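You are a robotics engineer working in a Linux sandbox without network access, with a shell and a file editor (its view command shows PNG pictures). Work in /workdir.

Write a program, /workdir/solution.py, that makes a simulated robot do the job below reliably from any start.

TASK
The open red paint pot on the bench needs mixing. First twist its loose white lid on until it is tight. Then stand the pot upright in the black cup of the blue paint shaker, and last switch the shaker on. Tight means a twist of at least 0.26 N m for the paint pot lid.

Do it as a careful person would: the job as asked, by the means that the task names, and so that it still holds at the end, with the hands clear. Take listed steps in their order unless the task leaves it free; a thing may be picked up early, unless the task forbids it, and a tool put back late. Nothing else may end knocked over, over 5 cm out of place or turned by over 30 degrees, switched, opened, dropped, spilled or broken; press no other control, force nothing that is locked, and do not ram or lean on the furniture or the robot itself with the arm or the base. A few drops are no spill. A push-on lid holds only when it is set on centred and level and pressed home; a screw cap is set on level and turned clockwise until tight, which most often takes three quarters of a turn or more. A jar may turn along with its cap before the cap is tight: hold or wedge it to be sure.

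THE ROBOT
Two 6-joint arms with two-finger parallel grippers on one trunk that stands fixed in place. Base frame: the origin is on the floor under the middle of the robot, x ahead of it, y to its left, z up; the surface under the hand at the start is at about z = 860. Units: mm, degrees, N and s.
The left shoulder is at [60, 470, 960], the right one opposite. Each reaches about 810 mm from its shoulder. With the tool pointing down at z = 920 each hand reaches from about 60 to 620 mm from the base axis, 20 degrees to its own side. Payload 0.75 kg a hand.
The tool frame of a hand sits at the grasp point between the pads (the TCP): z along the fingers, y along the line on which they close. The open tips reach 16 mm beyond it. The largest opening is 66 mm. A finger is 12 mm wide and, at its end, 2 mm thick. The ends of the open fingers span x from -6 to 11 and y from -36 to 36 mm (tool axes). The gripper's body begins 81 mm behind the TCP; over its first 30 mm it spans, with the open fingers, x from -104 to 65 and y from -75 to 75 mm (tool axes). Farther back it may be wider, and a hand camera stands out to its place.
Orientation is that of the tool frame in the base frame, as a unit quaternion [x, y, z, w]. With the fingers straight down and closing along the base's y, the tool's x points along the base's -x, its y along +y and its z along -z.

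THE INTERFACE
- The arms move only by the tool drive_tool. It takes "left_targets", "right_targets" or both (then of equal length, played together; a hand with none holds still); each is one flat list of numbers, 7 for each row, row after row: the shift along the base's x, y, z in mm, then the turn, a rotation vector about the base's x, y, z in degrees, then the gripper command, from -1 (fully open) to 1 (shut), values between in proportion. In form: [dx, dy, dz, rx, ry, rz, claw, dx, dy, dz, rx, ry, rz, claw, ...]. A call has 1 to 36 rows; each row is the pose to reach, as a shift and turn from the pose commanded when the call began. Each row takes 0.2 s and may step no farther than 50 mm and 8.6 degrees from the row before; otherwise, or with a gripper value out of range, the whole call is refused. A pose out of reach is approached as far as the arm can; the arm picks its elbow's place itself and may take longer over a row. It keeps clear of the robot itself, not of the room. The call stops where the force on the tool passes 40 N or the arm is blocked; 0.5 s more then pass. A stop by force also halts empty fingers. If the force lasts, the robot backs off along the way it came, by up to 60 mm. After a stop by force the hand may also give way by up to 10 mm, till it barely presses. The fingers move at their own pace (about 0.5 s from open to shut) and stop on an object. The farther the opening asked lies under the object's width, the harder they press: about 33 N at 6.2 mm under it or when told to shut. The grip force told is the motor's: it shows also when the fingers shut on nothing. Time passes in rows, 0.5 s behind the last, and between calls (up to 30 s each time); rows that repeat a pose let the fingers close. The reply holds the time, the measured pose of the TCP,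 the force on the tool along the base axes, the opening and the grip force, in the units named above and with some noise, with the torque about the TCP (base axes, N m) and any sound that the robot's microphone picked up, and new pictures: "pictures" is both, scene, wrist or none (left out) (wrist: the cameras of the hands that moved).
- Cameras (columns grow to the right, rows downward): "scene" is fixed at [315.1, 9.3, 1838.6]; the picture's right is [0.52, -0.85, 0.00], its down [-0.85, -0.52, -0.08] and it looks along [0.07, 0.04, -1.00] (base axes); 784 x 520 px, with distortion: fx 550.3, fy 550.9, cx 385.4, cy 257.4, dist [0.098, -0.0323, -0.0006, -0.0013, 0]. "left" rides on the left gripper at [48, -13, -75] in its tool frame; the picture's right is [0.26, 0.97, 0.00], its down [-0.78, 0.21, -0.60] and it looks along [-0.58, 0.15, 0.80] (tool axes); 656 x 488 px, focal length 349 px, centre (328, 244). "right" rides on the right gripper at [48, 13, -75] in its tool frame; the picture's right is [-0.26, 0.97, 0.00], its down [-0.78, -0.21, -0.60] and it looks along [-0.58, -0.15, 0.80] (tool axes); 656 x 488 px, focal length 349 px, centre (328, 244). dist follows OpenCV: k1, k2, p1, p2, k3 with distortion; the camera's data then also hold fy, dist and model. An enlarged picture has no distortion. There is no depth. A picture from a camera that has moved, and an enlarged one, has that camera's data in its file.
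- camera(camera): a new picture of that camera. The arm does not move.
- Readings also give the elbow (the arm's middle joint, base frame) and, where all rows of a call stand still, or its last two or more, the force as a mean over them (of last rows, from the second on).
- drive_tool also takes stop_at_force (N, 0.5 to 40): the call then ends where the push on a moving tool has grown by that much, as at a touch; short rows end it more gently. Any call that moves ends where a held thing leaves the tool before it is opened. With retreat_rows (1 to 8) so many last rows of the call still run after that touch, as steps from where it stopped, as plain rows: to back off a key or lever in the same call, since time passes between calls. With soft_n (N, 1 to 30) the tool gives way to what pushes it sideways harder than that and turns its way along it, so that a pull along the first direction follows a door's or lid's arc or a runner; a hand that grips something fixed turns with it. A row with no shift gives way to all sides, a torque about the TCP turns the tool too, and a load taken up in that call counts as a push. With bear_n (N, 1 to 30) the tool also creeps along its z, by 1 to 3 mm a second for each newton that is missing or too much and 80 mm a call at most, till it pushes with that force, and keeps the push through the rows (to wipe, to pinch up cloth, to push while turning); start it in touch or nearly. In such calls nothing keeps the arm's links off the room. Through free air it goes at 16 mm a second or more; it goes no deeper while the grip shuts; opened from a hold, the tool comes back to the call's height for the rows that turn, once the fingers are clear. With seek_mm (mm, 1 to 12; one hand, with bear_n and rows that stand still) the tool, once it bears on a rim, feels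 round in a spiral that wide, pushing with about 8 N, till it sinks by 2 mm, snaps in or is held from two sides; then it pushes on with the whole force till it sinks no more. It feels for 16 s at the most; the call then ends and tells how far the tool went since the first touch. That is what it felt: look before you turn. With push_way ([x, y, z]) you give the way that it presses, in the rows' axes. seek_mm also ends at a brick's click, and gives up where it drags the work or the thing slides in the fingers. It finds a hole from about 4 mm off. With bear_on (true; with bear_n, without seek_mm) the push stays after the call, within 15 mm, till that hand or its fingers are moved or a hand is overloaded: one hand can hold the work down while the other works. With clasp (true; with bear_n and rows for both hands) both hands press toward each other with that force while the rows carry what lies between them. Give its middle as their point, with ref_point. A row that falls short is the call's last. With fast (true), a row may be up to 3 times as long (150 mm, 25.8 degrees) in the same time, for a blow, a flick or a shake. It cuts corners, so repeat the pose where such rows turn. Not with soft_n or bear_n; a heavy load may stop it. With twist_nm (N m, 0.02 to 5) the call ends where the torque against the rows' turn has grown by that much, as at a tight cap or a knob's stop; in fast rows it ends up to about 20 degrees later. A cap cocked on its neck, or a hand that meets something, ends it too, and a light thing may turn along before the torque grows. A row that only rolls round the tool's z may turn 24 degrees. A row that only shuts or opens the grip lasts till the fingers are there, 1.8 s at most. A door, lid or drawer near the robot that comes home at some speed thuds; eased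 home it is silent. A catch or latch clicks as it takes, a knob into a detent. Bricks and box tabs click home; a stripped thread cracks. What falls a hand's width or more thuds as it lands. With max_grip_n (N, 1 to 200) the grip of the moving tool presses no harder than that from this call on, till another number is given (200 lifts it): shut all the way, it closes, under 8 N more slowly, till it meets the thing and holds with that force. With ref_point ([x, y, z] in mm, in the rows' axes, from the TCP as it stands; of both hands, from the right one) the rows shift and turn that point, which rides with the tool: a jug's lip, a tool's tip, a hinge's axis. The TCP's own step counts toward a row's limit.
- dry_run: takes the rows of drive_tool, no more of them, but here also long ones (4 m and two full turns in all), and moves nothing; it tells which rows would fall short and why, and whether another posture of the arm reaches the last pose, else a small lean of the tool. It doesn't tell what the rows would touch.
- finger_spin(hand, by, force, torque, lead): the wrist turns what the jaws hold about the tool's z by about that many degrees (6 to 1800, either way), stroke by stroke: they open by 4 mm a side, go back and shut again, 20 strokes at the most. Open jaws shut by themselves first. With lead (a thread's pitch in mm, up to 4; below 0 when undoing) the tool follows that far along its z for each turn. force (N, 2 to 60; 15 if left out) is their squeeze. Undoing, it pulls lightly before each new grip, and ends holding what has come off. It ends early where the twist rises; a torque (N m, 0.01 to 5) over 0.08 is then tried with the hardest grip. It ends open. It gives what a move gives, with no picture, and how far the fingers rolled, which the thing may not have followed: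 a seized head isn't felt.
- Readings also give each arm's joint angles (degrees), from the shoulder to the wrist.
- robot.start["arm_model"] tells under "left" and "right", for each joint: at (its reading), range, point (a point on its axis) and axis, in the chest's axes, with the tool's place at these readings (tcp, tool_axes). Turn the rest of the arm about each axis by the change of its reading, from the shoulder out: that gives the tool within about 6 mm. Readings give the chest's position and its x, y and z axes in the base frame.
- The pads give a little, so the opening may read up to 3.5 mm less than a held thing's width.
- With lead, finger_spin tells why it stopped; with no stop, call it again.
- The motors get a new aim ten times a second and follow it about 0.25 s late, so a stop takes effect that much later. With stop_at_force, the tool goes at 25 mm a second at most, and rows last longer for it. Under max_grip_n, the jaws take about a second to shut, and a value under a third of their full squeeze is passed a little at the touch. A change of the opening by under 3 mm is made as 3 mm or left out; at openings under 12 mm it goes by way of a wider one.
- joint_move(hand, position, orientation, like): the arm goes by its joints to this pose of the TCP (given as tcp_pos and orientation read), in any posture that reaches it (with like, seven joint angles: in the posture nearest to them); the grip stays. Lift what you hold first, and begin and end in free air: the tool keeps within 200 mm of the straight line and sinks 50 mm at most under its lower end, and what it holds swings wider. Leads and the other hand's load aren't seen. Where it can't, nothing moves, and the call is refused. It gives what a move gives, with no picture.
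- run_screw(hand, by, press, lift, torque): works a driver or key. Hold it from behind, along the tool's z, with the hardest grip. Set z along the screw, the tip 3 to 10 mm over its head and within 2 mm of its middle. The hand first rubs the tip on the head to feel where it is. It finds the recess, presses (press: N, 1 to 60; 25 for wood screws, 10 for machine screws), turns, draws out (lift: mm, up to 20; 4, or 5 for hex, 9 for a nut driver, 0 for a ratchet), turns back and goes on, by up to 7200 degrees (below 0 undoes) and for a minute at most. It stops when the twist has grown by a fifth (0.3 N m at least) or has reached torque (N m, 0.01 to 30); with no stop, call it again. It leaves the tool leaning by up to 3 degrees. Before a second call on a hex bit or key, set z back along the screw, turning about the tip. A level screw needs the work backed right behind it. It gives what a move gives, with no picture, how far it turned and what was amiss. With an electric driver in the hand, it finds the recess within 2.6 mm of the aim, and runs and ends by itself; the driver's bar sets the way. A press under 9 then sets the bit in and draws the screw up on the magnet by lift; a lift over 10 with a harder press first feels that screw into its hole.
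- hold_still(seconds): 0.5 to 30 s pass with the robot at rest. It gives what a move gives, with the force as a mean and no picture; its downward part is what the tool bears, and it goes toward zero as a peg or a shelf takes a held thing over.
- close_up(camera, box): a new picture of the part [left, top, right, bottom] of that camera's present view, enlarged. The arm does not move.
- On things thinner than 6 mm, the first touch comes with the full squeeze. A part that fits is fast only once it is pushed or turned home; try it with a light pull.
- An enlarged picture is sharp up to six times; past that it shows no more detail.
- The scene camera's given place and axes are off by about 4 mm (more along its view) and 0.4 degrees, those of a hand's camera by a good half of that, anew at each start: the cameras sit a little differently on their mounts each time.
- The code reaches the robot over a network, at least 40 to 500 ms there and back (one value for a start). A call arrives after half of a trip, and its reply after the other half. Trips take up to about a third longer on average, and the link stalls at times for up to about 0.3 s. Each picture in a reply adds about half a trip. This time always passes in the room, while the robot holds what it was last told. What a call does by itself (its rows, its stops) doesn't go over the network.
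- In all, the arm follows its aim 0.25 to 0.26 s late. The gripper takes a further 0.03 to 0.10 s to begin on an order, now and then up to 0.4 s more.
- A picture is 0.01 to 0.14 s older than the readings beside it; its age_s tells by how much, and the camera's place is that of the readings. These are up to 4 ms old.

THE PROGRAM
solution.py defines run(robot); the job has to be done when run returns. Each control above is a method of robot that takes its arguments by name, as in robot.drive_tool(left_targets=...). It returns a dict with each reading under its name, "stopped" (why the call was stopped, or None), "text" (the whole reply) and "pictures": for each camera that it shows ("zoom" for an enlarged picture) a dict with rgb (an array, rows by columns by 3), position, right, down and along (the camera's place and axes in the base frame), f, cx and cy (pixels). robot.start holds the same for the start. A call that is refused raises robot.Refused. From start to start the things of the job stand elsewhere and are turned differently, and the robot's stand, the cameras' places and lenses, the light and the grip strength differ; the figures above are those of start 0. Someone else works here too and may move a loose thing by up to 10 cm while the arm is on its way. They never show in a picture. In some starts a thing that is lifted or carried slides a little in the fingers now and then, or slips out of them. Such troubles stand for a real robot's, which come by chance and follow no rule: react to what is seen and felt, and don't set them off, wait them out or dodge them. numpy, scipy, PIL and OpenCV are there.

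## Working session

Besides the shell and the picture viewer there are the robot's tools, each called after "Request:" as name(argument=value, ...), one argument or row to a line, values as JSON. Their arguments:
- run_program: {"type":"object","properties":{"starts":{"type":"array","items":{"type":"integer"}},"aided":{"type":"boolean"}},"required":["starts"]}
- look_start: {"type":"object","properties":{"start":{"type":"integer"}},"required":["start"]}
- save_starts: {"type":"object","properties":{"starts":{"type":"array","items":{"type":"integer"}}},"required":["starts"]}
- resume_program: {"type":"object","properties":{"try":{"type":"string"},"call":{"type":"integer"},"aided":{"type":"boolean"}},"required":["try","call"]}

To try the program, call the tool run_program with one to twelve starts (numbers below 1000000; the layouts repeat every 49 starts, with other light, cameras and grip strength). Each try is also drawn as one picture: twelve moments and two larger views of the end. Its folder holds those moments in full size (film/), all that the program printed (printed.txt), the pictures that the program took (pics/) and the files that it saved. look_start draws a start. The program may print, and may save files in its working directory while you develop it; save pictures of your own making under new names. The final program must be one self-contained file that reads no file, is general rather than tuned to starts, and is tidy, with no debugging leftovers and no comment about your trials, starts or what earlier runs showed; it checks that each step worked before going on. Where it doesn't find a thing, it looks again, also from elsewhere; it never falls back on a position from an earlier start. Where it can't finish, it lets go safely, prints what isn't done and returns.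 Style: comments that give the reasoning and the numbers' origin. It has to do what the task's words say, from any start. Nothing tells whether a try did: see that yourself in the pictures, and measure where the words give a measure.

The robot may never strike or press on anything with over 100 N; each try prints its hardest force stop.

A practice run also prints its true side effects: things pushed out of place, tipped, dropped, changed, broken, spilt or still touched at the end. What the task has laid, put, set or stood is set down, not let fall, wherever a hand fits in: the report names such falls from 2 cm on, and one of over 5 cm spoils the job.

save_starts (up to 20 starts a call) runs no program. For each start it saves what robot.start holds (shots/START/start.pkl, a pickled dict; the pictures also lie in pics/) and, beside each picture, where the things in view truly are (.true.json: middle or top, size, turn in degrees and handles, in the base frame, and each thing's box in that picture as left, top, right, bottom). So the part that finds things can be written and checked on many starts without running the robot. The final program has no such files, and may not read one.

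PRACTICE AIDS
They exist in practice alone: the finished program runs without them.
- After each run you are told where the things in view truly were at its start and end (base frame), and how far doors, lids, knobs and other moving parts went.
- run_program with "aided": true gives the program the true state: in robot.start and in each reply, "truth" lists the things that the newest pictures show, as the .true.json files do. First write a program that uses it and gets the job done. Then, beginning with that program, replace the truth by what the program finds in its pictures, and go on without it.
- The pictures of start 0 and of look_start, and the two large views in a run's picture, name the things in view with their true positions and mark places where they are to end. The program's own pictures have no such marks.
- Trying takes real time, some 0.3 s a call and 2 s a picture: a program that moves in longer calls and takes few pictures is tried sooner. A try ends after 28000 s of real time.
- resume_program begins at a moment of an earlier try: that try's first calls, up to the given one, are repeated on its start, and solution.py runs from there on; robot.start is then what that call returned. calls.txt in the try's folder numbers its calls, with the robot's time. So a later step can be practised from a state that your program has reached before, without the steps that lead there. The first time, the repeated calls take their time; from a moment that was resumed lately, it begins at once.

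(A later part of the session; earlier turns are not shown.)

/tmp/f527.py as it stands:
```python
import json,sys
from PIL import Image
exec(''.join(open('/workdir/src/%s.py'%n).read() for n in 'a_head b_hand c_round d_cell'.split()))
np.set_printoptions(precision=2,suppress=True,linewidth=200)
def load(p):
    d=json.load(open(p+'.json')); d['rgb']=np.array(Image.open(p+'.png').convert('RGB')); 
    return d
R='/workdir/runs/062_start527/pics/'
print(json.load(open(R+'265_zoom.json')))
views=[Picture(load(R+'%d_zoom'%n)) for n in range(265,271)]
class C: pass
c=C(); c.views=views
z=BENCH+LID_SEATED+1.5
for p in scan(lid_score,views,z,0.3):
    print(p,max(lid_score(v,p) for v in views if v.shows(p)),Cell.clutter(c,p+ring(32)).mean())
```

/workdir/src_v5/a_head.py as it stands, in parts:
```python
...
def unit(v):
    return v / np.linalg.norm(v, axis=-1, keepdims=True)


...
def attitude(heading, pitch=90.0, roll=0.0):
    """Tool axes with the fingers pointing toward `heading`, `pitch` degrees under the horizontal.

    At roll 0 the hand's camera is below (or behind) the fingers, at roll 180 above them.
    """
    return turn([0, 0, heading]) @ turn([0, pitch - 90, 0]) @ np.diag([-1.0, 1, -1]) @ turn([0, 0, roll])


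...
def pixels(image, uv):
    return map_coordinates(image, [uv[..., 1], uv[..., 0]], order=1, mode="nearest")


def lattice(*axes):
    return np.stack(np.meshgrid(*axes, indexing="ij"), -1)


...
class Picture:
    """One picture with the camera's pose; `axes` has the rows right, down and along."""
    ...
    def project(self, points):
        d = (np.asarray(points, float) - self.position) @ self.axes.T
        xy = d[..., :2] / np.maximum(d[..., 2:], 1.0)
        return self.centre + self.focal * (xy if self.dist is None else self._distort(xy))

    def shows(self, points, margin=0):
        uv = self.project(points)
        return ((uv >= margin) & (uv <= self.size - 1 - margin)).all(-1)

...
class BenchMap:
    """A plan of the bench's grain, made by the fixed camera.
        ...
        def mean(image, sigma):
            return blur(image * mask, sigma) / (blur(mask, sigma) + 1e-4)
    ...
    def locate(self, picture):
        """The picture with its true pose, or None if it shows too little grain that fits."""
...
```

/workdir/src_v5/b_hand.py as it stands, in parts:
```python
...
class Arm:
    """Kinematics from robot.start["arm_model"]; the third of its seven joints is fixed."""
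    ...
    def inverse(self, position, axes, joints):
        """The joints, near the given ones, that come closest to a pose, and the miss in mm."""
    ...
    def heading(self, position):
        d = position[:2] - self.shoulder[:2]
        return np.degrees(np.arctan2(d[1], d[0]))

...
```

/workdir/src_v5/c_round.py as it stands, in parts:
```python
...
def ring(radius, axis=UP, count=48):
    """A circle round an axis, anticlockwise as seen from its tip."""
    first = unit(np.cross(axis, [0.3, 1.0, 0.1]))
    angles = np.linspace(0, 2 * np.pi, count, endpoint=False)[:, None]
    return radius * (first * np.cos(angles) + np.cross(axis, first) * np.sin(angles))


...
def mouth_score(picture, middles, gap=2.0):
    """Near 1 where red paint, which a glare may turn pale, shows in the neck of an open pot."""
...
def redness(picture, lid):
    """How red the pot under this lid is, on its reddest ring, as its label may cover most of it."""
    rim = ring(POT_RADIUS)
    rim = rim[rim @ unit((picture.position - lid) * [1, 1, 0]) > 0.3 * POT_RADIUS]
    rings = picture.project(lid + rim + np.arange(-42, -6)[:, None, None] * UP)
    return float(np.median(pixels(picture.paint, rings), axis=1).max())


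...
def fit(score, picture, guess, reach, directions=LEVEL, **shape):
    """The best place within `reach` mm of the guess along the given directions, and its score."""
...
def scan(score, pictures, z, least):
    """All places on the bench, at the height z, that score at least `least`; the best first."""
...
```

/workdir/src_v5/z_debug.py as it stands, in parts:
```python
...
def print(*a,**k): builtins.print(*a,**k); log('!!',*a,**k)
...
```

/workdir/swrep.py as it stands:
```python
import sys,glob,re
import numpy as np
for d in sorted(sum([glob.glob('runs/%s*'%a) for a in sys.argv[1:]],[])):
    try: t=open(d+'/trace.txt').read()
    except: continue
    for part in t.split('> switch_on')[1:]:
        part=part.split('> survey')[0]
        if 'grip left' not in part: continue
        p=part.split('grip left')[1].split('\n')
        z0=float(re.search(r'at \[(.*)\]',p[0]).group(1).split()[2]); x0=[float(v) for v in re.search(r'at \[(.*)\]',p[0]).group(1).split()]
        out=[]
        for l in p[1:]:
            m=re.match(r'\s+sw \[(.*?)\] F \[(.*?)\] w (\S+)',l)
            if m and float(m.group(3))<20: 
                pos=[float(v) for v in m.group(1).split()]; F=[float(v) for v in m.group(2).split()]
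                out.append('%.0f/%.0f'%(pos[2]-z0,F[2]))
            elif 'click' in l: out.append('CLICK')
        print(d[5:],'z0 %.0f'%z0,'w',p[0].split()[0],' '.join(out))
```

View /workdir/pics/m.png

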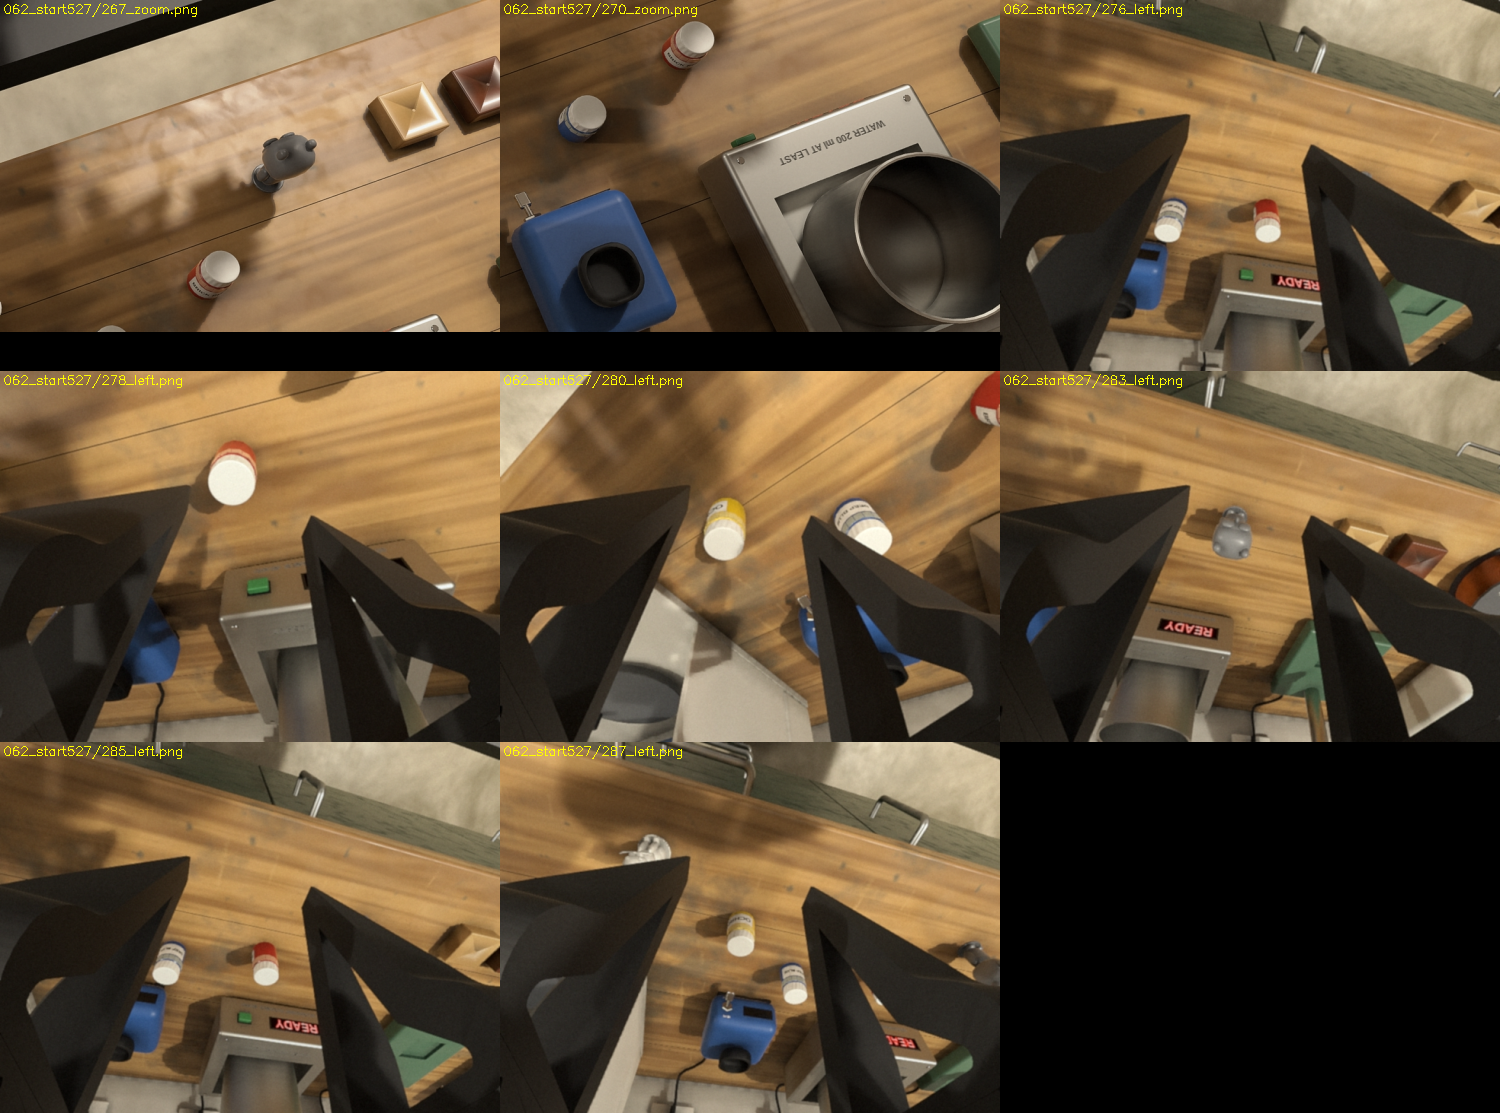

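```bash
cd /workdir && cat >> /tmp/f527.py <<'E'
m=BenchMap([Picture(load(R+'%03d_zoom'%n)) for n in range(4,10)])
print('scene mouths',scan(mouth_score,views,BENCH+POT_HEIGHT,0.5))
for n in (274,276,285,287):
    p=m.locate(Picture(load(R+'%d_left'%n)))
    if p is None: print(n,'not located'); continue
    print(n,[(q,round(float(mouth_score(p,q)),2)) for q in scan(mouth_score,[p],BENCH+POT_HEIGHT,0.6)])
p=m.locate(Picture(load(R+'278_left')))
q,s=fit(lid_score,p,np.array([456.3,243.1,z]),10); print(q,s,redness(p,q))
p=m.locate(Picture(load(R+'280_left')))
q,s=fit(lid_score,p,np.array([419.3,36,z]),10); print(q,s,redness(p,q))
E
python3 /tmp/f527.py | tail -8; grep -h "      red " runs/*/trace.txt | sort | uniq -c | head -40
```

```text
[282.99   3.27 904.2 ] 0.30172107 0.5
scene mouths []
274 []
276 [(array([417.91, 229.1 , 904.  ]), 0.91)]
285 [(array([418.1 , 229.42, 904.  ]), 0.91)]
287 []
[456.02 243.79 904.2 ] 0.9650028347969055 0.18804480135440826
[418.84  36.52 904.2 ] 0.9567791819572449 -0.33510488271713257
      1       red -0.01
      1       red -0.11
      1       red -0.12
      1       red -0.16
      1       red -0.17
      1       red -0.21
      1       red -0.22
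      5       red -0.23
     11       red -0.24
      4       red -0.25
      5       red -0.26
      6       red -0.27
      2       red -0.28
      5       red -0.29
      5       red -0.3
      9       red -0.31
      7       red -0.32
      3       red -0.33
      6       red -0.34
     10       red -0.35
      3       red -0.36
      5       red -0.37
     53       red 0.0
      4       red 0.01
      7       red 0.02
      6       red 0.03
      5       red 0.04
      5       red 0.05
      3       red 0.06
      1       red 0.07
      1       red 0.12
      1       red 0.13
      2       red 0.14
      1       red 0.15
      1       red 0.18
      1       red 0.19
      1       red 0.23
      1       red 0.24
      1       red 0.26
      1       red 0.3
```

```bash
cd /workdir && grep -B2 -H -E "      red 0\.(0[5-9]|[1-9])" runs/*/trace.txt | grep -E "fit lid|red " | sed 's/runs\///; s/trace.txt.//' | cut -c1-120 | head -70
```

```text
030_start3/      red 0.49
030_start3/      fit lid_score [498.6 247.2 904.2] d [0. 0. 0.] 0.97
030_start3/      red 0.3
030_start3/      red 0.5
030_start31/      red 0.7
030_start31/      red 0.31
030_start31/      fit lid_score [501.9 200.9 904.2] d [0.9 0.  0. ] 0.97
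030_start31/      red 0.46
030_start31/      red 0.54
032_start1/      red 0.06
032_start3/      red 0.48
032_start31/      red 0.61
033_start1/      red 0.06
033_start25/      red 0.56
033_start31/      red 0.64
033_start33/      red 0.12
033_start46/      red 0.42
033_start9/      red 0.51
034_start10/      red 0.05
034_start11/      red 0.43
034_start12/      fit lid_score [455.9 144.1 904.2] d [ 0.2 -0.1  0. ] 0.97
034_start12/      red 0.05
034_start12/      fit lid_score [456.  144.1 904.2] d [ 0.3 -0.1  0. ] 0.97
034_start12/      red 0.05
034_start12/      fit lid_score [455.9 144.  904.2] d [0.3 0.  0. ] 0.97
034_start12/      red 0.05
034_start15/      red 0.36
034_start4/      red 0.34
034_start5/      red 0.43
034_start6/      red 0.47
034_start7/      red 0.47
034_start8/      red 0.14
035_start14/      fit lid_score [432.3 206.1 904.2] d [-0.3  0.7  0. ] 0.97
035_start14/      red 0.15
035_start14/      fit lid_score [445.7 194.2 904.2] d [-0.3  0.6  0. ] 0.97
035_start14/      red 0.14
035_start14/      fit lid_score [445.9 195.2 904.2] d [-0.3  0.5  0. ] 0.98
035_start14/      red 0.23
035_start14/      fit lid_score [450.7 186.2 904.2] d [-0.2  0.4  0. ] 0.97
035_start14/      red 0.26
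035_start14/      fit lid_score [452.2 177.2 904.2] d [ 1.3 -8.5  0. ] 0.82
035_start14/      red 0.19
038_start34/      fit lid_score [430.8 119.  904.2] d [-1.7  0.8  0. ] 0.76
038_start34/      red 0.05
038_start34/      fit lid_score [430.7 119.3 904.2] d [-9.7 12.8  0. ] 0.78
038_start34/      red 0.07
038_start34/      fit lid_score [430.5 119.2 904.2] d [-2.   1.1  0. ] 0.78
038_start34/      red 0.06
047_start25/      fit lid_score [503.7 204.5 904.2] d [-0.4  0.3  0. ] 0.95
047_start25/      red 0.24
047_start3/      fit lid_score [413.4 223.2 904.2] d [0.1 0.2 0. ] 0.96
047_start3/      red 0.13
047_start3/      fit lid_score [413.5 223.1 904.2] d [-0.  -0.1  0. ] 0.97
047_start3/      red 0.18
```

```bash
cd /workdir && ls shots | wc -l && ls shots/15 shots/15/pics && python3 - <<'E'
import json
t=json.load(open('/workdir/shots/15/pics/000_scene.true.json'))
print(type(t)); 
for x in (t if isinstance(t,list) else t['things']): print({k:v for k,v in x.items() if k!='box'})
E
cat src/z_fault.py src/x_carve.py
```

```text
80
shots/15:
pics
start.pkl

shots/15/pics:
000_left.json
000_left.png
000_left.true.json
000_right.json
000_right.png
000_right.true.json
000_scene.json
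000_scene.png
000_scene.true.json
<class 'dict'>
{'name': 'paint pot', 'centre': [492.0, 209.0, 882.0], 'size': [32.0, 32.0, 44.0], 'yaw': -177.0, 'tilt': 0, 'foot_top_z': [860.0, 904.0]}
{'name': 'paint shaker cup seat', 'top': [608.0, -20.0, 930.0], 'size': [38.0, 38.0], 'yaw': -90.0}
{'name': 'paint shaker mode switch', 'centre': [530.0, -48.0, 887.0], 'moves': 'turns', 'axis': [0.0, 1.0, 0.0], 'pivot': [545.0, -48.0, 893.0], 'now': -0.0, 'shut_open': [0.0, 40.0]}
{'name': 'unpainted owl figure', 'centre': [380.0, 250.0, 894.0], 'size': [40.0, 34.0, 69.0], 'yaw': -90.0, 'tilt': 0, 'foot_top_z': [860.0, 929.0]}
{'name': 'paint pot lid', 'centre': [415.0, -60.0, 903.0], 'size': [30.0, 30.0, 13.0], 'yaw': -60.0, 'tilt': 0, 'foot_top_z': [896.0, 909.0]}
{'name': 'unpainted cat figure', 'centre': [350.0, -170.0, 892.0], 'size': [34.0, 34.0, 64.0], 'yaw': -80.0, 'tilt': 0, 'foot_top_z': [860.0, 924.0]}
{'name': 'paint pot', 'centre': [415.0, -60.0, 882.0], 'size': [32.0, 32.0, 44.0], 'yaw': -60.0, 'tilt': 0, 'foot_top_z': [860.0, 904.0]}
{'name': 'paint pot lid', 'centre': [450.0, 150.0, 866.0], 'size': [30.0, 30.0, 13.0], 'yaw': 180.0, 'tilt': 0, 'foot_top_z': [860.0, 873.0]}
{'name': 'paint pot lid', 'centre': [480.0, 30.0, 903.0], 'size': [30.0, 30.0, 13.0], 'yaw': -85.0, 'tilt': 0, 'foot_top_z': [896.0, 909.0]}
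{'name': 'plinth', 'centre': [370.0, 400.0, 871.0], 'size': [50.0, 50.0, 22.0], 'yaw': -90.0, 'tilt': 0, 'foot_top_z': [860.0, 882.0]}
{'name': 'paint pot', 'centre': [480.0, 30.0, 882.0], 'size': [32.0, 32.0, 44.0], 'yaw': -85.0, 'tilt': 0, 'foot_top_z': [860.0, 904.0]}
{'name': 'ultrasonic cleaner start key', 'centre': [546.0, 145.0, 902.0], 'moves': 'slides', 'axis': [1.0, 0.0, 0.0], 'now': -0.0, 'shut_open': [0.0, 3.0]}
{'name': 'bench drill feed lever', 'centre': [551.0, 414.0, 1182.0], 'handles': [[524.0, 414.0, 1215.0]], 'moves': 'turns', 'axis': [0.0, -1.0, 0.0], 'pivot': [620.0, 414.0, 1100.0], 'now': -0.0, 'shut_open': [0.0, 60.0]}
{'name': 'bench drill power switch', 'centre': [535.0, 470.0, 1094.0], 'moves': 'turns', 'axis': [0.0, 1.0, 0.0], 'pivot': [550.0, 470.0, 1100.0], 'now': -0.0, 'shut_open': [0.0, 40.0]}
{'name': 'plinth', 'centre': [370.0, 480.0, 871.0], 'size': [50.0, 50.0, 22.0], 'yaw': -90.0, 'tilt': 0, 'foot_top_z': [860.0, 882.0]}
{'name': 'paint shaker cup', 'centre': [608.0, -20.0, 933.0], 'moves': 'slides', 'axis': [0.0, 0.0, -1.0], 'now': -0.0, 'shut_open': [0.0, 4.0]}

# ---- fault injection (development only)
import pickle
FAULTS={10:'lean30',31:'lean30',25:'lean30',1:'lid_low',9:'lid_high',3:'pot_low',6:'pot_low',7:'pot_cup'}
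_fault=[None]
_init2=Job.__init__
def init2(self,robot):
    for n in FAULTS:
        s=pickle.load(open('/workdir/shots/%d/start.pkl'%n,'rb'))
        if np.abs(np.array(s['pictures']['scene']['position'])-robot.start['pictures']['scene']['position']).max()<.2: _fault[0]=FAULTS[n]
    print('FAULT',_fault[0]); _init2(self,robot)
Job.__init__=init2
_lean=Job.lean_for
Job.lean_for=lambda self,*p: 30.0 if _fault[0]=='lean30' else _lean(self,*p)
def slip(job):
    _fault[0]=None; L=job.left
    log('SLIP at',job.lid); L.grip(50); L.drive([np.zeros(6)]*3); L.move(L.position+25*UP); L.grip(0); raise Trouble('injected slip')
_lift=Job.lift
def lift(self,z,speed=20.0):
    if _fault[0]=='lid_low' and self.lid[2]<880: _lift(self,self.lid[2]+25); slip(self)
    _lift(self,z,speed)
    if _fault[0]=='lid_high': slip(self)
    if _fault[0]=='pot_low' and speed==6: slip(self)
Job.lift=lift
_sic=Job.stand_in_cup
def sic(self):
    if _fault[0]=='pot_cup': slip(self)
    _sic(self)
Job.stand_in_cup=sic


def run(robot):
    job = Job(robot); left = job.left; cell = job.cell
    job.survey()
    grid = lattice(np.arange(-110, 81, 2.0), np.arange(-90, 91, 2.0), np.arange(-150, 21, 2.0))
    for opening in (34, 12):
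        left.grip(opening)
        votes = np.zeros(grid.shape[:3], np.uint8)
        for pitch, rolls in ((20, (0, 30, 60, 90, 120)), (45, (120, 80, 40, 0, -40, -80, -120)), (20, (-120, -90, -60, -30)), (75, (-30, 30))):
            for roll in rolls:
                place = np.array([520.0, 110, 1040]) - (pitch - 20) * np.array([1.0, -0.6, 0.3])
                try:
                    left.move(place, attitude(left.arm.heading(place), pitch, roll))
                except Trouble as t:
                    print(t); continue
                left.look()
                pic = cell.close_up(left.position - 60 * left.axes[:, 2], 170)
                pts = left.position + grid @ left.axes.T
                wood = cv2.erode(pic.wood.astype(np.uint8), np.ones((3, 3)))
                if left.located:
                    votes += pic.drape(wood, pts.reshape(grid.shape[0], -1, 3), smooth=False).reshape(votes.shape)
                print(opening, pitch, roll, left.located, end="; ")
        np.save(f"votes{opening}.npy", votes)
```

```bash
cd /workdir && cat > /tmp/sw.py <<'E'
import pickle,sys,json,glob
exec(open('/workdir/src/a_head.py').read()+open('/workdir/src/b_hand.py').read())
np.set_printoptions(precision=1,suppress=True,linewidth=200)
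from scipy.ndimage import binary_opening,binary_erosion
s=pickle.load(open('/workdir/shots/0/start.pkl','rb'))
arm=Arm(s['arm_model']['left'],np.array(s['chest position']),s['chest axes'])
grid=lattice(np.arange(-110,81,2.0),np.arange(-90,91,2.0),np.arange(-150,21,2.0))
occ=np.load('/workdir/runs/063_start0/votes34.npy')<1
occ&=(grid[...,2]<=16)
from scipy.ndimage import label
lab,n=label(occ); occ=lab==np.argmax(np.bincount(lab[lab>0]))
surf=occ&~binary_erosion(occ)
H=grid[surf]; H=H[H[:,0]>-15]
def hull(o):
    h=H.copy(); f=(h[:,2]>-81)&((h[:,0]<30)|(np.abs(h[:,1])>30))
    h[f,1]-=np.sign(h[f,1])*(34-o)/2
    return h
lay={}
for k in range(49):
    t=json.load(open(f'/workdir/shots/{k}/pics/000_scene.true.json'))['things']
    cup=[x for x in t if x['name']=='paint shaker cup seat']
    if not cup: print(k,'no cup'); continue
    cup=cup[0]
    lids=sorted(tuple(x['centre'][:2]) for x in t if x['name']=='paint pot lid' and x['centre'][2]>890)
    lay.setdefault((tuple(cup['top'][:2]),cup['yaw'],tuple(lids)),[]).append(k)
def clear(tcp,axes,o,pots):
    p=tcp+hull(o)@axes.T
    out=[]
    for q in pots:
        r=np.hypot(p[:,0]-q[0],p[:,1]-q[1])-15.5; z=p[:,2]-909.5
        d=np.where((r>0)&(z>0),np.hypot(r,z),np.maximum(r,z))
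        out.append(d.min())
    return min(out+[99])
def pose(paddle,off,share,elbow=42):
    for pitch in range(72,35,-3):
        base=attitude(arm.heading(paddle)+off,pitch); along=base[:,2]
        full=unit(np.array([0,1.,0])-along*along[1])
        across=unit(share*full+(1-share)*base[:,1])
        axes=np.stack([np.cross(across,along),across,along],1)
        grasp=paddle-axes@[4,0,8]
        j,m=arm.inverse(grasp,axes,np.array([45.,45,0,60,0,50,45]))
        if m<1 and j[3]>elbow and pitch<=66: break
    return pitch,axes,grasp,j
if __name__=='__main__':
  for (cup,yaw,lids),ks in sorted(lay.items()):
    paddle=np.array(list(cup)+[937.])+[-84,-28,-51.5]
    out=[]
    for off,share in ((15,1),(15,.5),(15,0),(25,1),(25,.5),(25,0),(35,1),(35,0)):
        pitch,axes,grasp,j=pose(paddle,off,share)
        c=min(clear(grasp-b*axes[:,2],axes,34,lids) for b in (0,12,25,45,70))
        out.append('%2d:%3.0f/%2.0f'%(pitch,c,np.degrees(np.arccos(axes[1,1]))))
    print(np.array(cup),yaw,[tuple(int(v) for v in np.array(l)-paddle[:2]) for l in lids][-2:],ks,'\n      ',' | '.join(out))
E
python3 /tmp/sw.py
```

```text
[608. -20.] -90.0 [(-193, -12), (-128, 78)] [4] 
       51: 49/20 | 51: 38/24 | 51: 32/33 | 48: 44/15 | 48: 42/18 | 48: 35/23 | 42: 35/10 | 42: 39/13
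[608. -20.] -90.0 [(-192, -12), (-127, 78)] [43] 
       51: 48/20 | 51: 38/24 | 51: 31/33 | 48: 44/15 | 48: 42/18 | 48: 35/23 | 42: 35/10 | 42: 38/13
[608. -20.] -90.0 [(-188, -12), (-123, 78)] [12] 
       51: 46/20 | 51: 36/24 | 51: 29/33 | 48: 41/15 | 48: 40/18 | 48: 34/23 | 42: 33/10 | 42: 36/13
[608. -20.] -90.0 [(-159, -60), (-94, 30)] [39] 
       51: 11/20 | 51:  7/24 | 51:  5/33 | 48:  4/15 | 48:  2/18 | 48:  0/23 | 42:  2/10 | 42: -4/13
[608. -20.] -90.0 [(-159, -48), (-94, 42)] [26] 
       51: 14/20 | 51:  8/24 | 51:  5/33 | 48: 11/15 | 48:  5/18 | 48:  1/23 | 42:  6/10 | 42:  6/13
[608. -20.] -90.0 [(-159, -45), (-94, 45)] [23] 
       51: 15/20 | 51:  8/24 | 51:  5/33 | 48: 13/15 | 48:  7/18 | 48:  2/23 | 42:  6/10 | 42:  9/13
[608. -20.] -90.0 [(-159, 24), (-94, 114)] [24] 
       51: 38/20 | 51: 47/24 | 51: 49/33 | 48: 35/15 | 48: 36/18 | 48: 37/23 | 42: 25/10 | 42: 23/13
[608. -20.] -90.0 [(-159, 45), (-94, 135)] [22] 
       51: 46/20 | 51: 46/24 | 51: 47/33 | 48: 42/15 | 48: 39/18 | 48: 37/23 | 42: 33/10 | 42: 28/13
[608. -20.] -90.0 [(-159, 61), (-94, 151)] [6] 
       51: 55/20 | 51: 49/24 | 51: 48/33 | 48: 50/15 | 48: 45/18 | 48: 41/23 | 42: 44/10 | 42: 37/13
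[608. -20.] -90.0 [(-127, 78)] [9] 
       51: 48/20 | 51: 38/24 | 51: 31/33 | 48: 44/15 | 48: 42/18 | 48: 35/23 | 42: 35/10 | 42: 38/13
[608. -20.] -90.0 [(-109, -12), (-44, 78)] [15] 
       51: -0/20 | 51:  3/24 | 51: 10/33 | 48:  0/15 | 48:  4/18 | 48:  5/23 | 42: -4/10 | 42: -1/13
[608.  30.] -90.0 [(-212, -12), (-147, 78)] [41] 
       63: 81/13 | 63: 71/19 | 63: 66/30 | 60: 78/10 | 60: 72/13 | 60: 66/20 | 57: 75/ 6 | 57: 72/10
[608.  30.] -90.0 [(-210, -12), (-145, 78)] [17] 
       63: 80/13 | 63: 70/19 | 63: 64/30 | 60: 77/10 | 60: 71/13 | 60: 65/20 | 57: 73/ 6 | 57: 71/10
[608.  30.] -90.0 [(-209, -12), (-144, 78)] [36] 
       63: 79/13 | 63: 69/19 | 63: 63/30 | 60: 76/10 | 60: 70/13 | 60: 64/20 | 57: 72/ 6 | 57: 71/10
[608.  30.] -90.0 [(-204, -12), (-139, 78)] [45] 
       63: 76/13 | 63: 66/19 | 63: 60/30 | 60: 72/10 | 60: 67/13 | 60: 61/20 | 57: 69/ 6 | 57: 69/10
[608.  30.] -90.0 [(-200, -12), (-135, 78)] [48] 
       63: 74/13 | 63: 64/19 | 63: 57/30 | 60: 69/10 | 60: 65/13 | 60: 59/20 | 57: 66/ 6 | 57: 67/10
[608.  30.] -90.0 [(-199, -12), (-134, 78)] [47] 
       63: 73/13 | 63: 63/19 | 63: 56/30 | 60: 68/10 | 60: 65/13 | 60: 58/20 | 57: 65/ 6 | 57: 66/10
[608.  30.] -90.0 [(-192, -12), (-127, 78)] [0] 
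       63: 67/13 | 63: 59/19 | 63: 52/30 | 60: 62/10 | 60: 62/13 | 60: 55/20 | 57: 60/ 6 | 57: 63/10
[608.  30.] -90.0 [(-189, -12), (-124, 78)] [44] 
       63: 64/13 | 63: 58/19 | 63: 50/30 | 60: 60/10 | 60: 60/13 | 60: 53/20 | 57: 58/ 6 | 57: 61/10
[608.  30.] -90.0 [(-159, -181), (-94, -91)] [10] 
       63: 60/13 | 63: 51/19 | 63: 47/30 | 60: 53/10 | 60: 47/13 | 60: 43/20 | 57: 47/ 6 | 57: 41/10
[608.  30.] -90.0 [(-159, -178), (-94, -88)] [32] 
       63: 58/13 | 63: 49/19 | 63: 45/30 | 60: 52/10 | 60: 46/13 | 60: 41/20 | 57: 46/ 6 | 57: 40/10
[608.  30.] -90.0 [(-159, -67), (-94, 23)] [14] 
       63: 28/13 | 63: 25/19 | 63: 22/30 | 60: 22/10 | 60: 20/13 | 60: 18/20 | 57: 18/ 6 | 57: 15/10
[608.  30.] -90.0 [(-159, -63), (-94, 27)] [2] 
       63: 29/13 | 63: 25/19 | 63: 22/30 | 60: 23/10 | 60: 20/13 | 60: 18/20 | 57: 20/ 6 | 57: 16/10
[608.  30.] -90.0 [(-159, -53), (-94, 37)] [35] 
       63: 32/13 | 63: 26/19 | 63: 23/30 | 60: 28/10 | 60: 22/13 | 60: 20/20 | 57: 24/ 6 | 57: 21/10
[608.  30.] -90.0 [(-159, -41), (-94, 49)] [16] 
       63: 33/13 | 63: 29/19 | 63: 25/30 | 60: 28/10 | 60: 29/13 | 60: 24/20 | 57: 25/ 6 | 57: 29/10
[608.  30.] -90.0 [(-159, -40), (-94, 50)] [20] 
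       63: 33/13 | 63: 30/19 | 63: 25/30 | 60: 29/10 | 60: 30/13 | 60: 24/20 | 57: 25/ 6 | 57: 29/10
[608.  30.] -90.0 [(-159, 33), (-94, 123)] [34] 
       63: 58/13 | 63: 63/19 | 63: 64/30 | 60: 56/10 | 60: 58/13 | 60: 57/20 | 57: 57/ 6 | 57: 53/10
[608.  30.] -90.0 [(-159, 35), (-94, 125)] [5] 
       63: 59/13 | 63: 64/19 | 63: 64/30 | 60: 57/10 | 60: 59/13 | 60: 57/20 | 57: 58/ 6 | 57: 54/10
[608.  30.] -90.0 [(-159, 40), (-94, 130)] [40] 
       63: 62/13 | 63: 65/19 | 63: 64/30 | 60: 60/10 | 60: 60/13 | 60: 58/20 | 57: 61/ 6 | 57: 56/10
[608.  30.] -90.0 [(-159, 48), (-94, 138)] [30] 
       63: 66/13 | 63: 67/19 | 63: 65/30 | 60: 65/10 | 60: 63/13 | 60: 60/20 | 57: 65/ 6 | 57: 60/10
[608.  30.] -90.0 [(-159, 50), (-94, 140)] [8] 
       63: 68/13 | 63: 67/19 | 63: 65/30 | 60: 67/10 | 60: 64/13 | 60: 61/20 | 57: 67/ 6 | 57: 61/10
[608.  30.] -90.0 [(-159, 56), (-94, 146)] [7] 
       63: 72/13 | 63: 69/19 | 63: 67/30 | 60: 71/10 | 60: 66/13 | 60: 63/20 | 57: 70/ 6 | 57: 64/10
[608.  30.] -90.0 [(-159, 184), (-94, 274)] [1] 
       63: 99/13 | 63: 99/19 | 63: 99/30 | 60: 99/10 | 60: 99/13 | 60: 99/20 | 57: 99/ 6 | 57: 99/10
[608.  30.] -90.0 [(-126, 78)] [38] 
       63: 66/13 | 63: 59/19 | 63: 51/30 | 60: 62/10 | 60: 61/13 | 60: 54/20 | 57: 59/ 6 | 57: 62/10
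[608.  30.] -90.0 [(-118, -12), (-53, 78)] [18] 
       63: 15/13 | 63: 19/19 | 63: 26/30 | 60: 14/10 | 60: 16/13 | 60: 20/20 | 57: 15/ 6 | 57: 18/10
[608.  30.] -90.0 [(-109, -12), (-44, 78)] [21] 
       63: 10/13 | 63: 15/19 | 63: 21/30 | 60:  9/10 | 60: 13/13 | 60: 17/20 | 57: 10/ 6 | 57: 14/10
[608.  80.] -90.0 [(-196, -12), (-131, 78)] [29] 
       66: 74/11 | 66: 68/16 | 66: 61/27 | 66: 74/ 7 | 66: 74/10 | 66: 68/17 | 66: 75/ 3 | 66: 78/ 7
[608.  80.] -90.0 [(-159, 60), (-94, 150)] [42] 
       66: 79/11 | 66: 76/16 | 66: 73/27 | 66: 82/ 7 | 66: 79/10 | 66: 75/17 | 66: 85/ 3 | 66: 83/ 7
[608.  80.] -90.0 [(-109, -12), (-44, 78)] [37] 
       66: 12/11 | 66: 18/16 | 66: 24/27 | 66: 14/ 7 | 66: 18/10 | 66: 22/17 | 66: 16/ 3 | 66: 20/ 7
[608.  80.] -90.0 [(-107, -12), (-42, 78)] [19] 
       66: 11/11 | 66: 17/16 | 66: 23/27 | 66: 12/ 7 | 66: 17/10 | 66: 21/17 | 66: 15/ 3 | 66: 19/ 7
[608.  80.] -90.0 [(-94, 133)] [33] 
       66: 68/11 | 66: 80/16 | 66: 87/27 | 66: 71/ 7 | 66: 78/10 | 66: 85/17 | 66: 75/ 3 | 66: 81/ 7
[658.  30.] -90.0 [(-159, -60), (-94, 30)] [25] 
       51: 10/17 | 51:  7/20 | 51:  5/27 | 48:  7/11 | 48:  2/13 | 48:  1/17 | 42:  5/ 5 | 42:  4/ 7
[658.  30.] -90.0 [(-159, 31), (-94, 121)] [27] 
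       51: 41/17 | 51: 43/20 | 51: 44/27 | 48: 38/11 | 48: 36/13 | 48: 34/17 | 42: 30/ 5 | 42: 27/ 7
[658.  30.] -90.0 [(-159, 38), (-94, 128)] [28] 
       51: 45/17 | 51: 44/20 | 51: 44/27 | 48: 41/11 | 48: 37/13 | 48: 36/17 | 42: 34/ 5 | 42: 31/ 7
[658.  30.] -90.0 [(-159, 46), (-94, 136)] [13] 
       51: 49/17 | 51: 45/20 | 51: 44/27 | 48: 44/11 | 48: 40/13 | 48: 38/17 | 42: 40/ 5 | 42: 36/ 7
[658.  30.] -90.0 [(-159, 47), (-94, 137)] [46] 
       51: 49/17 | 51: 45/20 | 51: 44/27 | 48: 45/11 | 48: 41/13 | 48: 38/17 | 42: 40/ 5 | 42: 36/ 7
[658.  30.] -90.0 [(-110, -12), (-45, 78)] [31] 
       51:  2/17 | 51:  4/20 | 51:  9/27 | 48:  2/11 | 48:  6/13 | 48:  7/17 | 42: -7/ 5 | 42: -6/ 7
[658.  80.] -90.0 [(-159, -44), (-94, 46)] [11] 
       60: 29/12 | 60: 25/16 | 60: 21/24 | 60: 28/ 7 | 60: 31/ 9 | 60: 27/14 | 54: 21/ 2 | 54: 23/ 4
[658.  80.] -90.0 [(-159, 55), (-94, 145)] [3] 
       60: 69/12 | 60: 65/16 | 60: 62/24 | 60: 72/ 7 | 60: 69/ 9 | 60: 65/14 | 54: 69/ 2 | 54: 66/ 4
```

```bash
cd /workdir && cat > /tmp/sw2.py <<'E'
__name__='x'
exec(open('/tmp/sw.py').read())
cases={ks[0]:(np.array(list(cup)+[937.])+[-84,-28,-51.5],lids) for (cup,yaw,lids),ks in lay.items() if ks[0] in (15,31,39,25,26)}
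def pose(paddle,off,share,elbow):
    for pitch in range(66,35,-1):
        base=attitude(arm.heading(paddle)+off,pitch); along=base[:,2]
        full=unit(np.array([0,1.,0])-along*along[1])
        across=unit(share*full+(1-share)*base[:,1])
        axes=np.stack([np.cross(across,along),across,along],1)
        grasp=paddle-axes@[4,0,8]
        j,m=arm.inverse(grasp,axes,np.array([45.,45,0,60,0,50,45]))
        if m<1 and j[3]>elbow: break
    return pitch,axes,grasp,j
print(list(cases))
for elbow in (42,36):
  for off in (0,8,15,22):
    for share in (1,.5,0):
        out=[]
        for k,(paddle,lids) in cases.items():
            pitch,axes,grasp,j=pose(paddle,off,share,elbow)
            c=[min(clear(grasp-b*axes[:,2],axes,o,lids) for b in (0,12,25)) for o in (34,26)]
            out.append('p%2d sk%2.0f c%3.0f%3.0f'%(pitch,np.degrees(np.arccos(axes[1,1])),*c))
        print(elbow,'%3d %.1f'%(off,share),' | '.join(out))
E
python3 /tmp/sw2.py; python3 swrep.py 048 2>/dev/null | head -30
```

```text
[15, 25, 26, 31, 39]
42   0 1.0 p54 sk26 c  0  3 | p54 sk23 c 19 19 | p54 sk26 c 22 22 | p54 sk23 c  1  4 | p54 sk26 c 21 21
42   0 0.5 p53 sk33 c  6  7 | p53 sk30 c 12 12 | p53 sk33 c 13 13 | p53 sk30 c  5  6 | p53 sk33 c 14 14
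42   0 0.0 p53 sk48 c 15 15 | p53 sk42 c 12 12 | p53 sk48 c 14 14 | p53 sk42 c 14 14 | p53 sk48 c 18 18
42   8 1.0 p53 sk23 c  0  3 | p53 sk20 c 15 15 | p53 sk23 c 18 18 | p53 sk20 c  2  4 | p53 sk23 c 17 17
42   8 0.5 p53 sk28 c  5  6 | p53 sk24 c 11 11 | p53 sk28 c 11 11 | p53 sk24 c  5  7 | p53 sk28 c 11 11
42   8 0.0 p53 sk40 c 13 13 | p53 sk34 c  8  8 | p53 sk40 c  9  9 | p53 sk34 c 13 13 | p53 sk40 c 11 11
42  15 1.0 p52 sk20 c  1  3 | p52 sk16 c 11 11 | p52 sk20 c 15 15 | p52 sk16 c  2  5 | p52 sk20 c 13 13
42  15 0.5 p52 sk24 c  3  6 | p52 sk20 c  8  8 | p52 sk24 c  9  9 | p52 sk20 c  4  7 | p52 sk24 c  9  9
42  15 0.0 p52 sk33 c 11 11 | p52 sk27 c  6  6 | p52 sk33 c  7  7 | p52 sk27 c 10 11 | p52 sk33 c  6  6
42  22 1.0 p50 sk16 c  1  3 | p50 sk13 c  8  8 | p50 sk16 c 14 14 | p50 sk13 c  3  6 | p50 sk16 c  8  8
42  22 0.5 p50 sk19 c  3  7 | p50 sk15 c  5  5 | p50 sk19 c  6  6 | p50 sk15 c  6  9 | p50 sk19 c  5  5
42  22 0.0 p50 sk26 c  7  8 | p50 sk20 c  4  4 | p50 sk26 c  4  4 | p50 sk20 c  7 10 | p50 sk26 c  3  3
36   0 1.0 p56 sk25 c  2  5 | p56 sk22 c 22 22 | p56 sk25 c 25 25 | p56 sk22 c  3  6 | p56 sk25 c 24 24
36   0 0.5 p56 sk32 c  9 10 | p56 sk29 c 16 16 | p56 sk32 c 17 17 | p56 sk29 c  9 10 | p56 sk32 c 18 18
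36   0 0.0 p56 sk48 c 18 18 | p56 sk42 c 16 16 | p56 sk48 c 18 18 | p56 sk42 c 17 17 | p56 sk48 c 21 21
36   8 1.0 p56 sk21 c  3  6 | p56 sk18 c 19 19 | p56 sk21 c 23 23 | p56 sk18 c  4  7 | p56 sk21 c 21 21
36   8 0.5 p55 sk28 c  7  8 | p55 sk24 c 14 14 | p55 sk28 c 14 14 | p55 sk24 c  7  9 | p55 sk28 c 14 14
36   8 0.0 p55 sk40 c 15 15 | p55 sk34 c 11 11 | p55 sk40 c 12 12 | p55 sk34 c 15 15 | p55 sk40 c 13 13
36  15 1.0 p55 sk18 c  3  6 | p55 sk15 c 16 16 | p55 sk18 c 20 20 | p55 sk15 c  5  8 | p55 sk18 c 17 17
36  15 0.5 p54 sk23 c  5  7 | p54 sk19 c 11 11 | p54 sk23 c 12 12 | p54 sk19 c  6  9 | p54 sk23 c 12 12
36  15 0.0 p54 sk33 c 13 14 | p54 sk27 c  9  9 | p54 sk33 c 10 10 | p54 sk27 c 12 13 | p54 sk33 c  9  9
36  22 1.0 p53 sk15 c  3  6 | p53 sk12 c 13 13 | p53 sk15 c 18 18 | p53 sk12 c  5  8 | p53 sk15 c 13 13
36  22 0.5 p53 sk19 c  5  8 | p53 sk15 c 10 10 | p53 sk19 c 11 11 | p53 sk15 c  8 11 | p53 sk19 c 10 10
36  22 0.0 p52 sk26 c  9 10 | p53 sk20 c  8  8 | p52 sk26 c  7  7 | p53 sk20 c 10 12 | p52 sk26 c  6  6
048_start124 z0 891 w 12.1 1/-3 3/-8 6/-9 11/-5 CLICK 13/-10
048_start125 z0 894 w 12.6 0/-5 1/-7 3/-9 5/-9 9/-9 CLICK 15/-10
048_start126 z0 894 w 12.5 1/0 2/-5 4/-8 8/-9 CLICK 18/-6
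048_start127 z0 893 w 11.3 1/-1 2/-8 5/-8 8/-10 CLICK 12/-11
048_start128 z0 892 w 11.6 1/-6 7/-6 CLICK 12/-8
048_start129 z0 892 w 12.3 1/-5 2/-4 4/-7 8/-8 CLICK 16/-9
048_start130 z0 891 w 10.1 0/-7 2/-9 7/-10 10/-9 18/0 CLICK
048_start131 z0 895 w 11.6 3/-6 5/-6 8/-7 11/-8 CLICK 17/-7
048_start132 z0 894 w 11.8 2/-4 6/-5 10/-6 15/-6 CLICK
048_start133 z0 897 w 11.6 0/-2 3/-8 9/-6 CLICK 17/-7
048_start134 z0 895 w 11.9 1/-3 4/-8 7/-4 9/-9 15/-6 CLICK
048_start172 z0 891 w 12.2 1/-1 1/-6 4/-7 6/-10 CLICK 12/-6
```

```bash
cd /workdir && cat > /tmp/sw3.py <<'E'
__name__='x'
exec(open('/tmp/sw.py').read())
exec(open('/workdir/src/c_round.py').read())
from PIL import Image
import os,re
def load(p):
    d=json.load(open(p+'.json')); d['rgb']=np.array(Image.open(p+'.png').convert('RGB')); return d
info={k:(cup,lids) for (cup,yaw,lids),ks in lay.items() for k in ks}
UNDER=np.array([[10+0.2*b,s*(19+0.55*b),TIP-b] for b in range(30,80,5) for s in (-1,1)]+[[62,y,z] for y in (-25,-15,-5) for z in (-60,-70,-80,-90)])
def clutter(views,points,h):
    below=points*[1,1,0]+(BENCH+h)*UP
    return 1-np.max([v.shows(below)*pixels(v.wood.astype(np.float32),v.project(below)) for v in views],axis=0)
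res=[]
for d in sorted(glob.glob('/workdir/runs/0[3-6]*_start*')):
    n=int(d.split('start')[1]); k=n%49
    if k not in (15,31,39,25,26,23,21,37,19,18,14,2): continue
    z=sorted(glob.glob(d+'/pics/*_zoom.png'))
    nums=[int(os.path.basename(f).split('_')[0]) for f in z]
    runs=[i for i in range(len(nums)-6) if nums[i+6]-nums[i]==6 and (i==0 or nums[i-1]!=nums[i]-1)]
    if len(runs)<3: continue
    i=runs[-2]; views=[Picture(load(f[:-4])) for f in z[i:i+6]]
    cup,lids=info[k]; cup=np.array(list(cup)+[937.])
    seen=max((fit(cup_score,v,cup,14) for v in views if v.shows(cup,40)),key=lambda r:r[1])[0]
    paddle=cup+[-84,-28,-51.5]
    out=[]
    for share in (1,.5,0):
        pitch,axes,grasp,j=pose(paddle,15,share)
        c=min(clear(grasp-b*axes[:,2],axes,34,lids) for b in (0,12,25))
        p=grasp+(seen-cup)+UNDER@axes.T
        p=(p[:,None]+np.vstack([ring(8,count=6),[[0,0,0]]])).reshape(-1,3)
        cr=(clutter(views,p,48)*np.maximum(BENCH+70-p[:,2],0)).mean()
        out.append((c,cr))
    print(os.path.basename(d),k,' | '.join('%3.0f %.2f'%o for o in out),'->',np.argmin([o[1]+0.05*i for i,o in enumerate(out)]))
E
python3 /tmp/sw3.py
```

```text
030_start31 31   2 3.02 |   4 1.54 |   9 0.30 -> 2
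032_start31 31   2 3.03 |   4 1.45 |   9 0.34 -> 2
033_start25 25  10 0.86 |   7 2.60 |   5 4.30 -> 0
033_start31 31   2 3.01 |   4 1.46 |   9 0.30 -> 2
034_start14 14  28 0.20 |  25 0.53 |  22 0.62 -> 0
034_start15 15  -0 2.09 |   3 0.37 |  10 0.00 -> 2
034_start2 2  29 0.04 |  25 0.24 |  22 0.57 -> 0
035_start14 14  28 0.20 |  25 0.56 |  22 0.62 -> 0
035_start18 18  15 7.52 |  19 6.25 |  26 5.54 -> 2
035_start2 2  29 0.02 |  25 0.23 |  22 0.53 -> 0
035_start21 21  10 0.89 |  15 0.10 |  21 0.00 -> 2
035_start23 23  15 0.13 |   8 1.74 |   5 3.91 -> 0
037_start14 14  28 0.20 |  25 0.53 |  22 0.62 -> 0
037_start2 2  29 0.03 |  25 0.23 |  22 0.58 -> 0
037_start23 23  15 0.13 |   8 1.39 |   5 3.63 -> 0
038_start26 26  14 0.13 |   8 1.39 |   5 4.07 -> 0
038_start37 37  12 7.89 |  18 7.86 |  24 7.55 -> 2
038_start39 39  11 1.28 |   7 3.58 |   5 4.33 -> 0
039_start39 39  11 1.29 |   7 3.60 |   5 4.32 -> 0
040_start100 2  29 0.00 |  25 0.19 |  22 0.41 -> 0
040_start112 14  28 0.16 |  25 0.52 |  22 0.62 -> 0
042_start113 15  -0 2.59 |   3 0.37 |  10 0.00 -> 2
042_start116 18  15 0.16 |  19 0.00 |  26 0.00 -> 1
042_start117 19  11 1.04 |  17 0.22 |  23 0.00 -> 2
042_start119 21  10 0.78 |  15 0.08 |  21 0.00 -> 2
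042_start121 23  15 0.03 |   8 1.14 |   5 3.95 -> 0
042_start123 25  10 1.36 |   7 3.61 |   5 4.88 -> 0
047_start25 25  10 0.86 |   7 2.58 |   5 4.22 -> 0
047_start31 31   2 3.02 |   4 1.46 |   9 0.32 -> 2
048_start124 26  14 0.16 |   8 1.81 |   5 3.82 -> 0
048_start129 31   2 2.18 |   4 0.82 |   9 0.06 -> 2
048_start172 25  10 2.05 |   7 4.18 |   5 4.78 -> 0
049_start308 14  28 0.06 |  25 0.36 |  22 0.68 -> 0
049_start309 15  -0 3.56 |   3 0.67 |  10 0.00 -> 2
050_start309 15  -0 3.72 |   3 0.79 |  10 0.00 -> 2
058_start358 15  -0 3.02 |   3 0.91 |  10 0.00 -> 2
058_start410 18  15 0.25 |  19 0.00 |  26 0.00 -> 1
058_start411 19  11 7.89 |  17 7.86 |  23 7.92 -> 0
058_start413 21  10 1.80 |  15 0.38 |  21 0.00 -> 2
058_start415 23  15 0.10 |   8 1.77 |   5 4.10 -> 0
058_start417 25  10 1.16 |   7 3.37 |   5 5.04 -> 0
058_start418 26  14 0.13 |   8 1.55 |   5 3.68 -> 0
062_start521 31   2 2.45 |   4 0.99 |   9 0.09 -> 2
062_start527 37  12 1.75 |  18 0.39 |  24 0.00 -> 2
```

```bash
cd /workdir && cat > /tmp/op.py <<'E'
import json,sys,glob,os
from PIL import Image
exec(''.join(open('/workdir/src/%s.py'%n).read() for n in 'a_head b_hand c_round'.split()))
np.set_printoptions(precision=2,suppress=True,linewidth=200)
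def load(p):
    d=json.load(open(p+'.json')); d['rgb']=np.array(Image.open(p+'.png').convert('RGB')); return d
out=[]
for d in sorted(glob.glob('/workdir/runs/0[56][28]_start*')):
    z=sorted(glob.glob(d+'/pics/*_zoom.png'))[:6]
    if len(z)<6: continue
    views=[Picture(load(f[:-4])) for f in z]
    m=scan(mouth_score,views,904,.75)
    if not m: continue
    m=m[0]
    a=max(fit(lid_score,v,m,8)[1] for v in views if v.shows(m,30))
    bm=BenchMap(views); b=[]
    for f in sorted(glob.glob(d+'/pics/*_left.png'))[5:7]:
        p=bm.locate(Picture(load(f[:-4])))
        if p is not None and p.shows(m,40) and fit(mouth_score,p,m,8)[1]>.7: b.append(round(fit(lid_score,p,m,10)[1],2))
    print(os.path.basename(d),round(a,2),b,flush=True)
E
python3 /tmp/op.py
```

```text
058_start358 0.32 []
058_start410 0.32 [0.3]
058_start411 0.39 []
058_start412 0.27 [0.38]
058_start413 0.28 []
058_start414 0.2 [0.49]
058_start415 0.31 [0.21]
058_start416 0.25 [0.33]
058_start417 0.31 [0.3]
058_start418 0.32 [0.18]
058_start419 0.33 [0.26]
058_start420 0.37 [0.36]
062_start505 0.3 [0.33]
062_start518 0.28 [0.4]
062_start519 0.31 [0.24]
062_start520 0.33 []
062_start521 0.26 [0.26]
062_start522 0.38 [0.25]
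062_start523 0.29 [0.31]
062_start524 0.4 [0.28]
062_start525 0.27 [0.35]
062_start526 0.36 [0.2]
062_start527 0.29 [0.45]
062_start528 0.27 [0.25]
```

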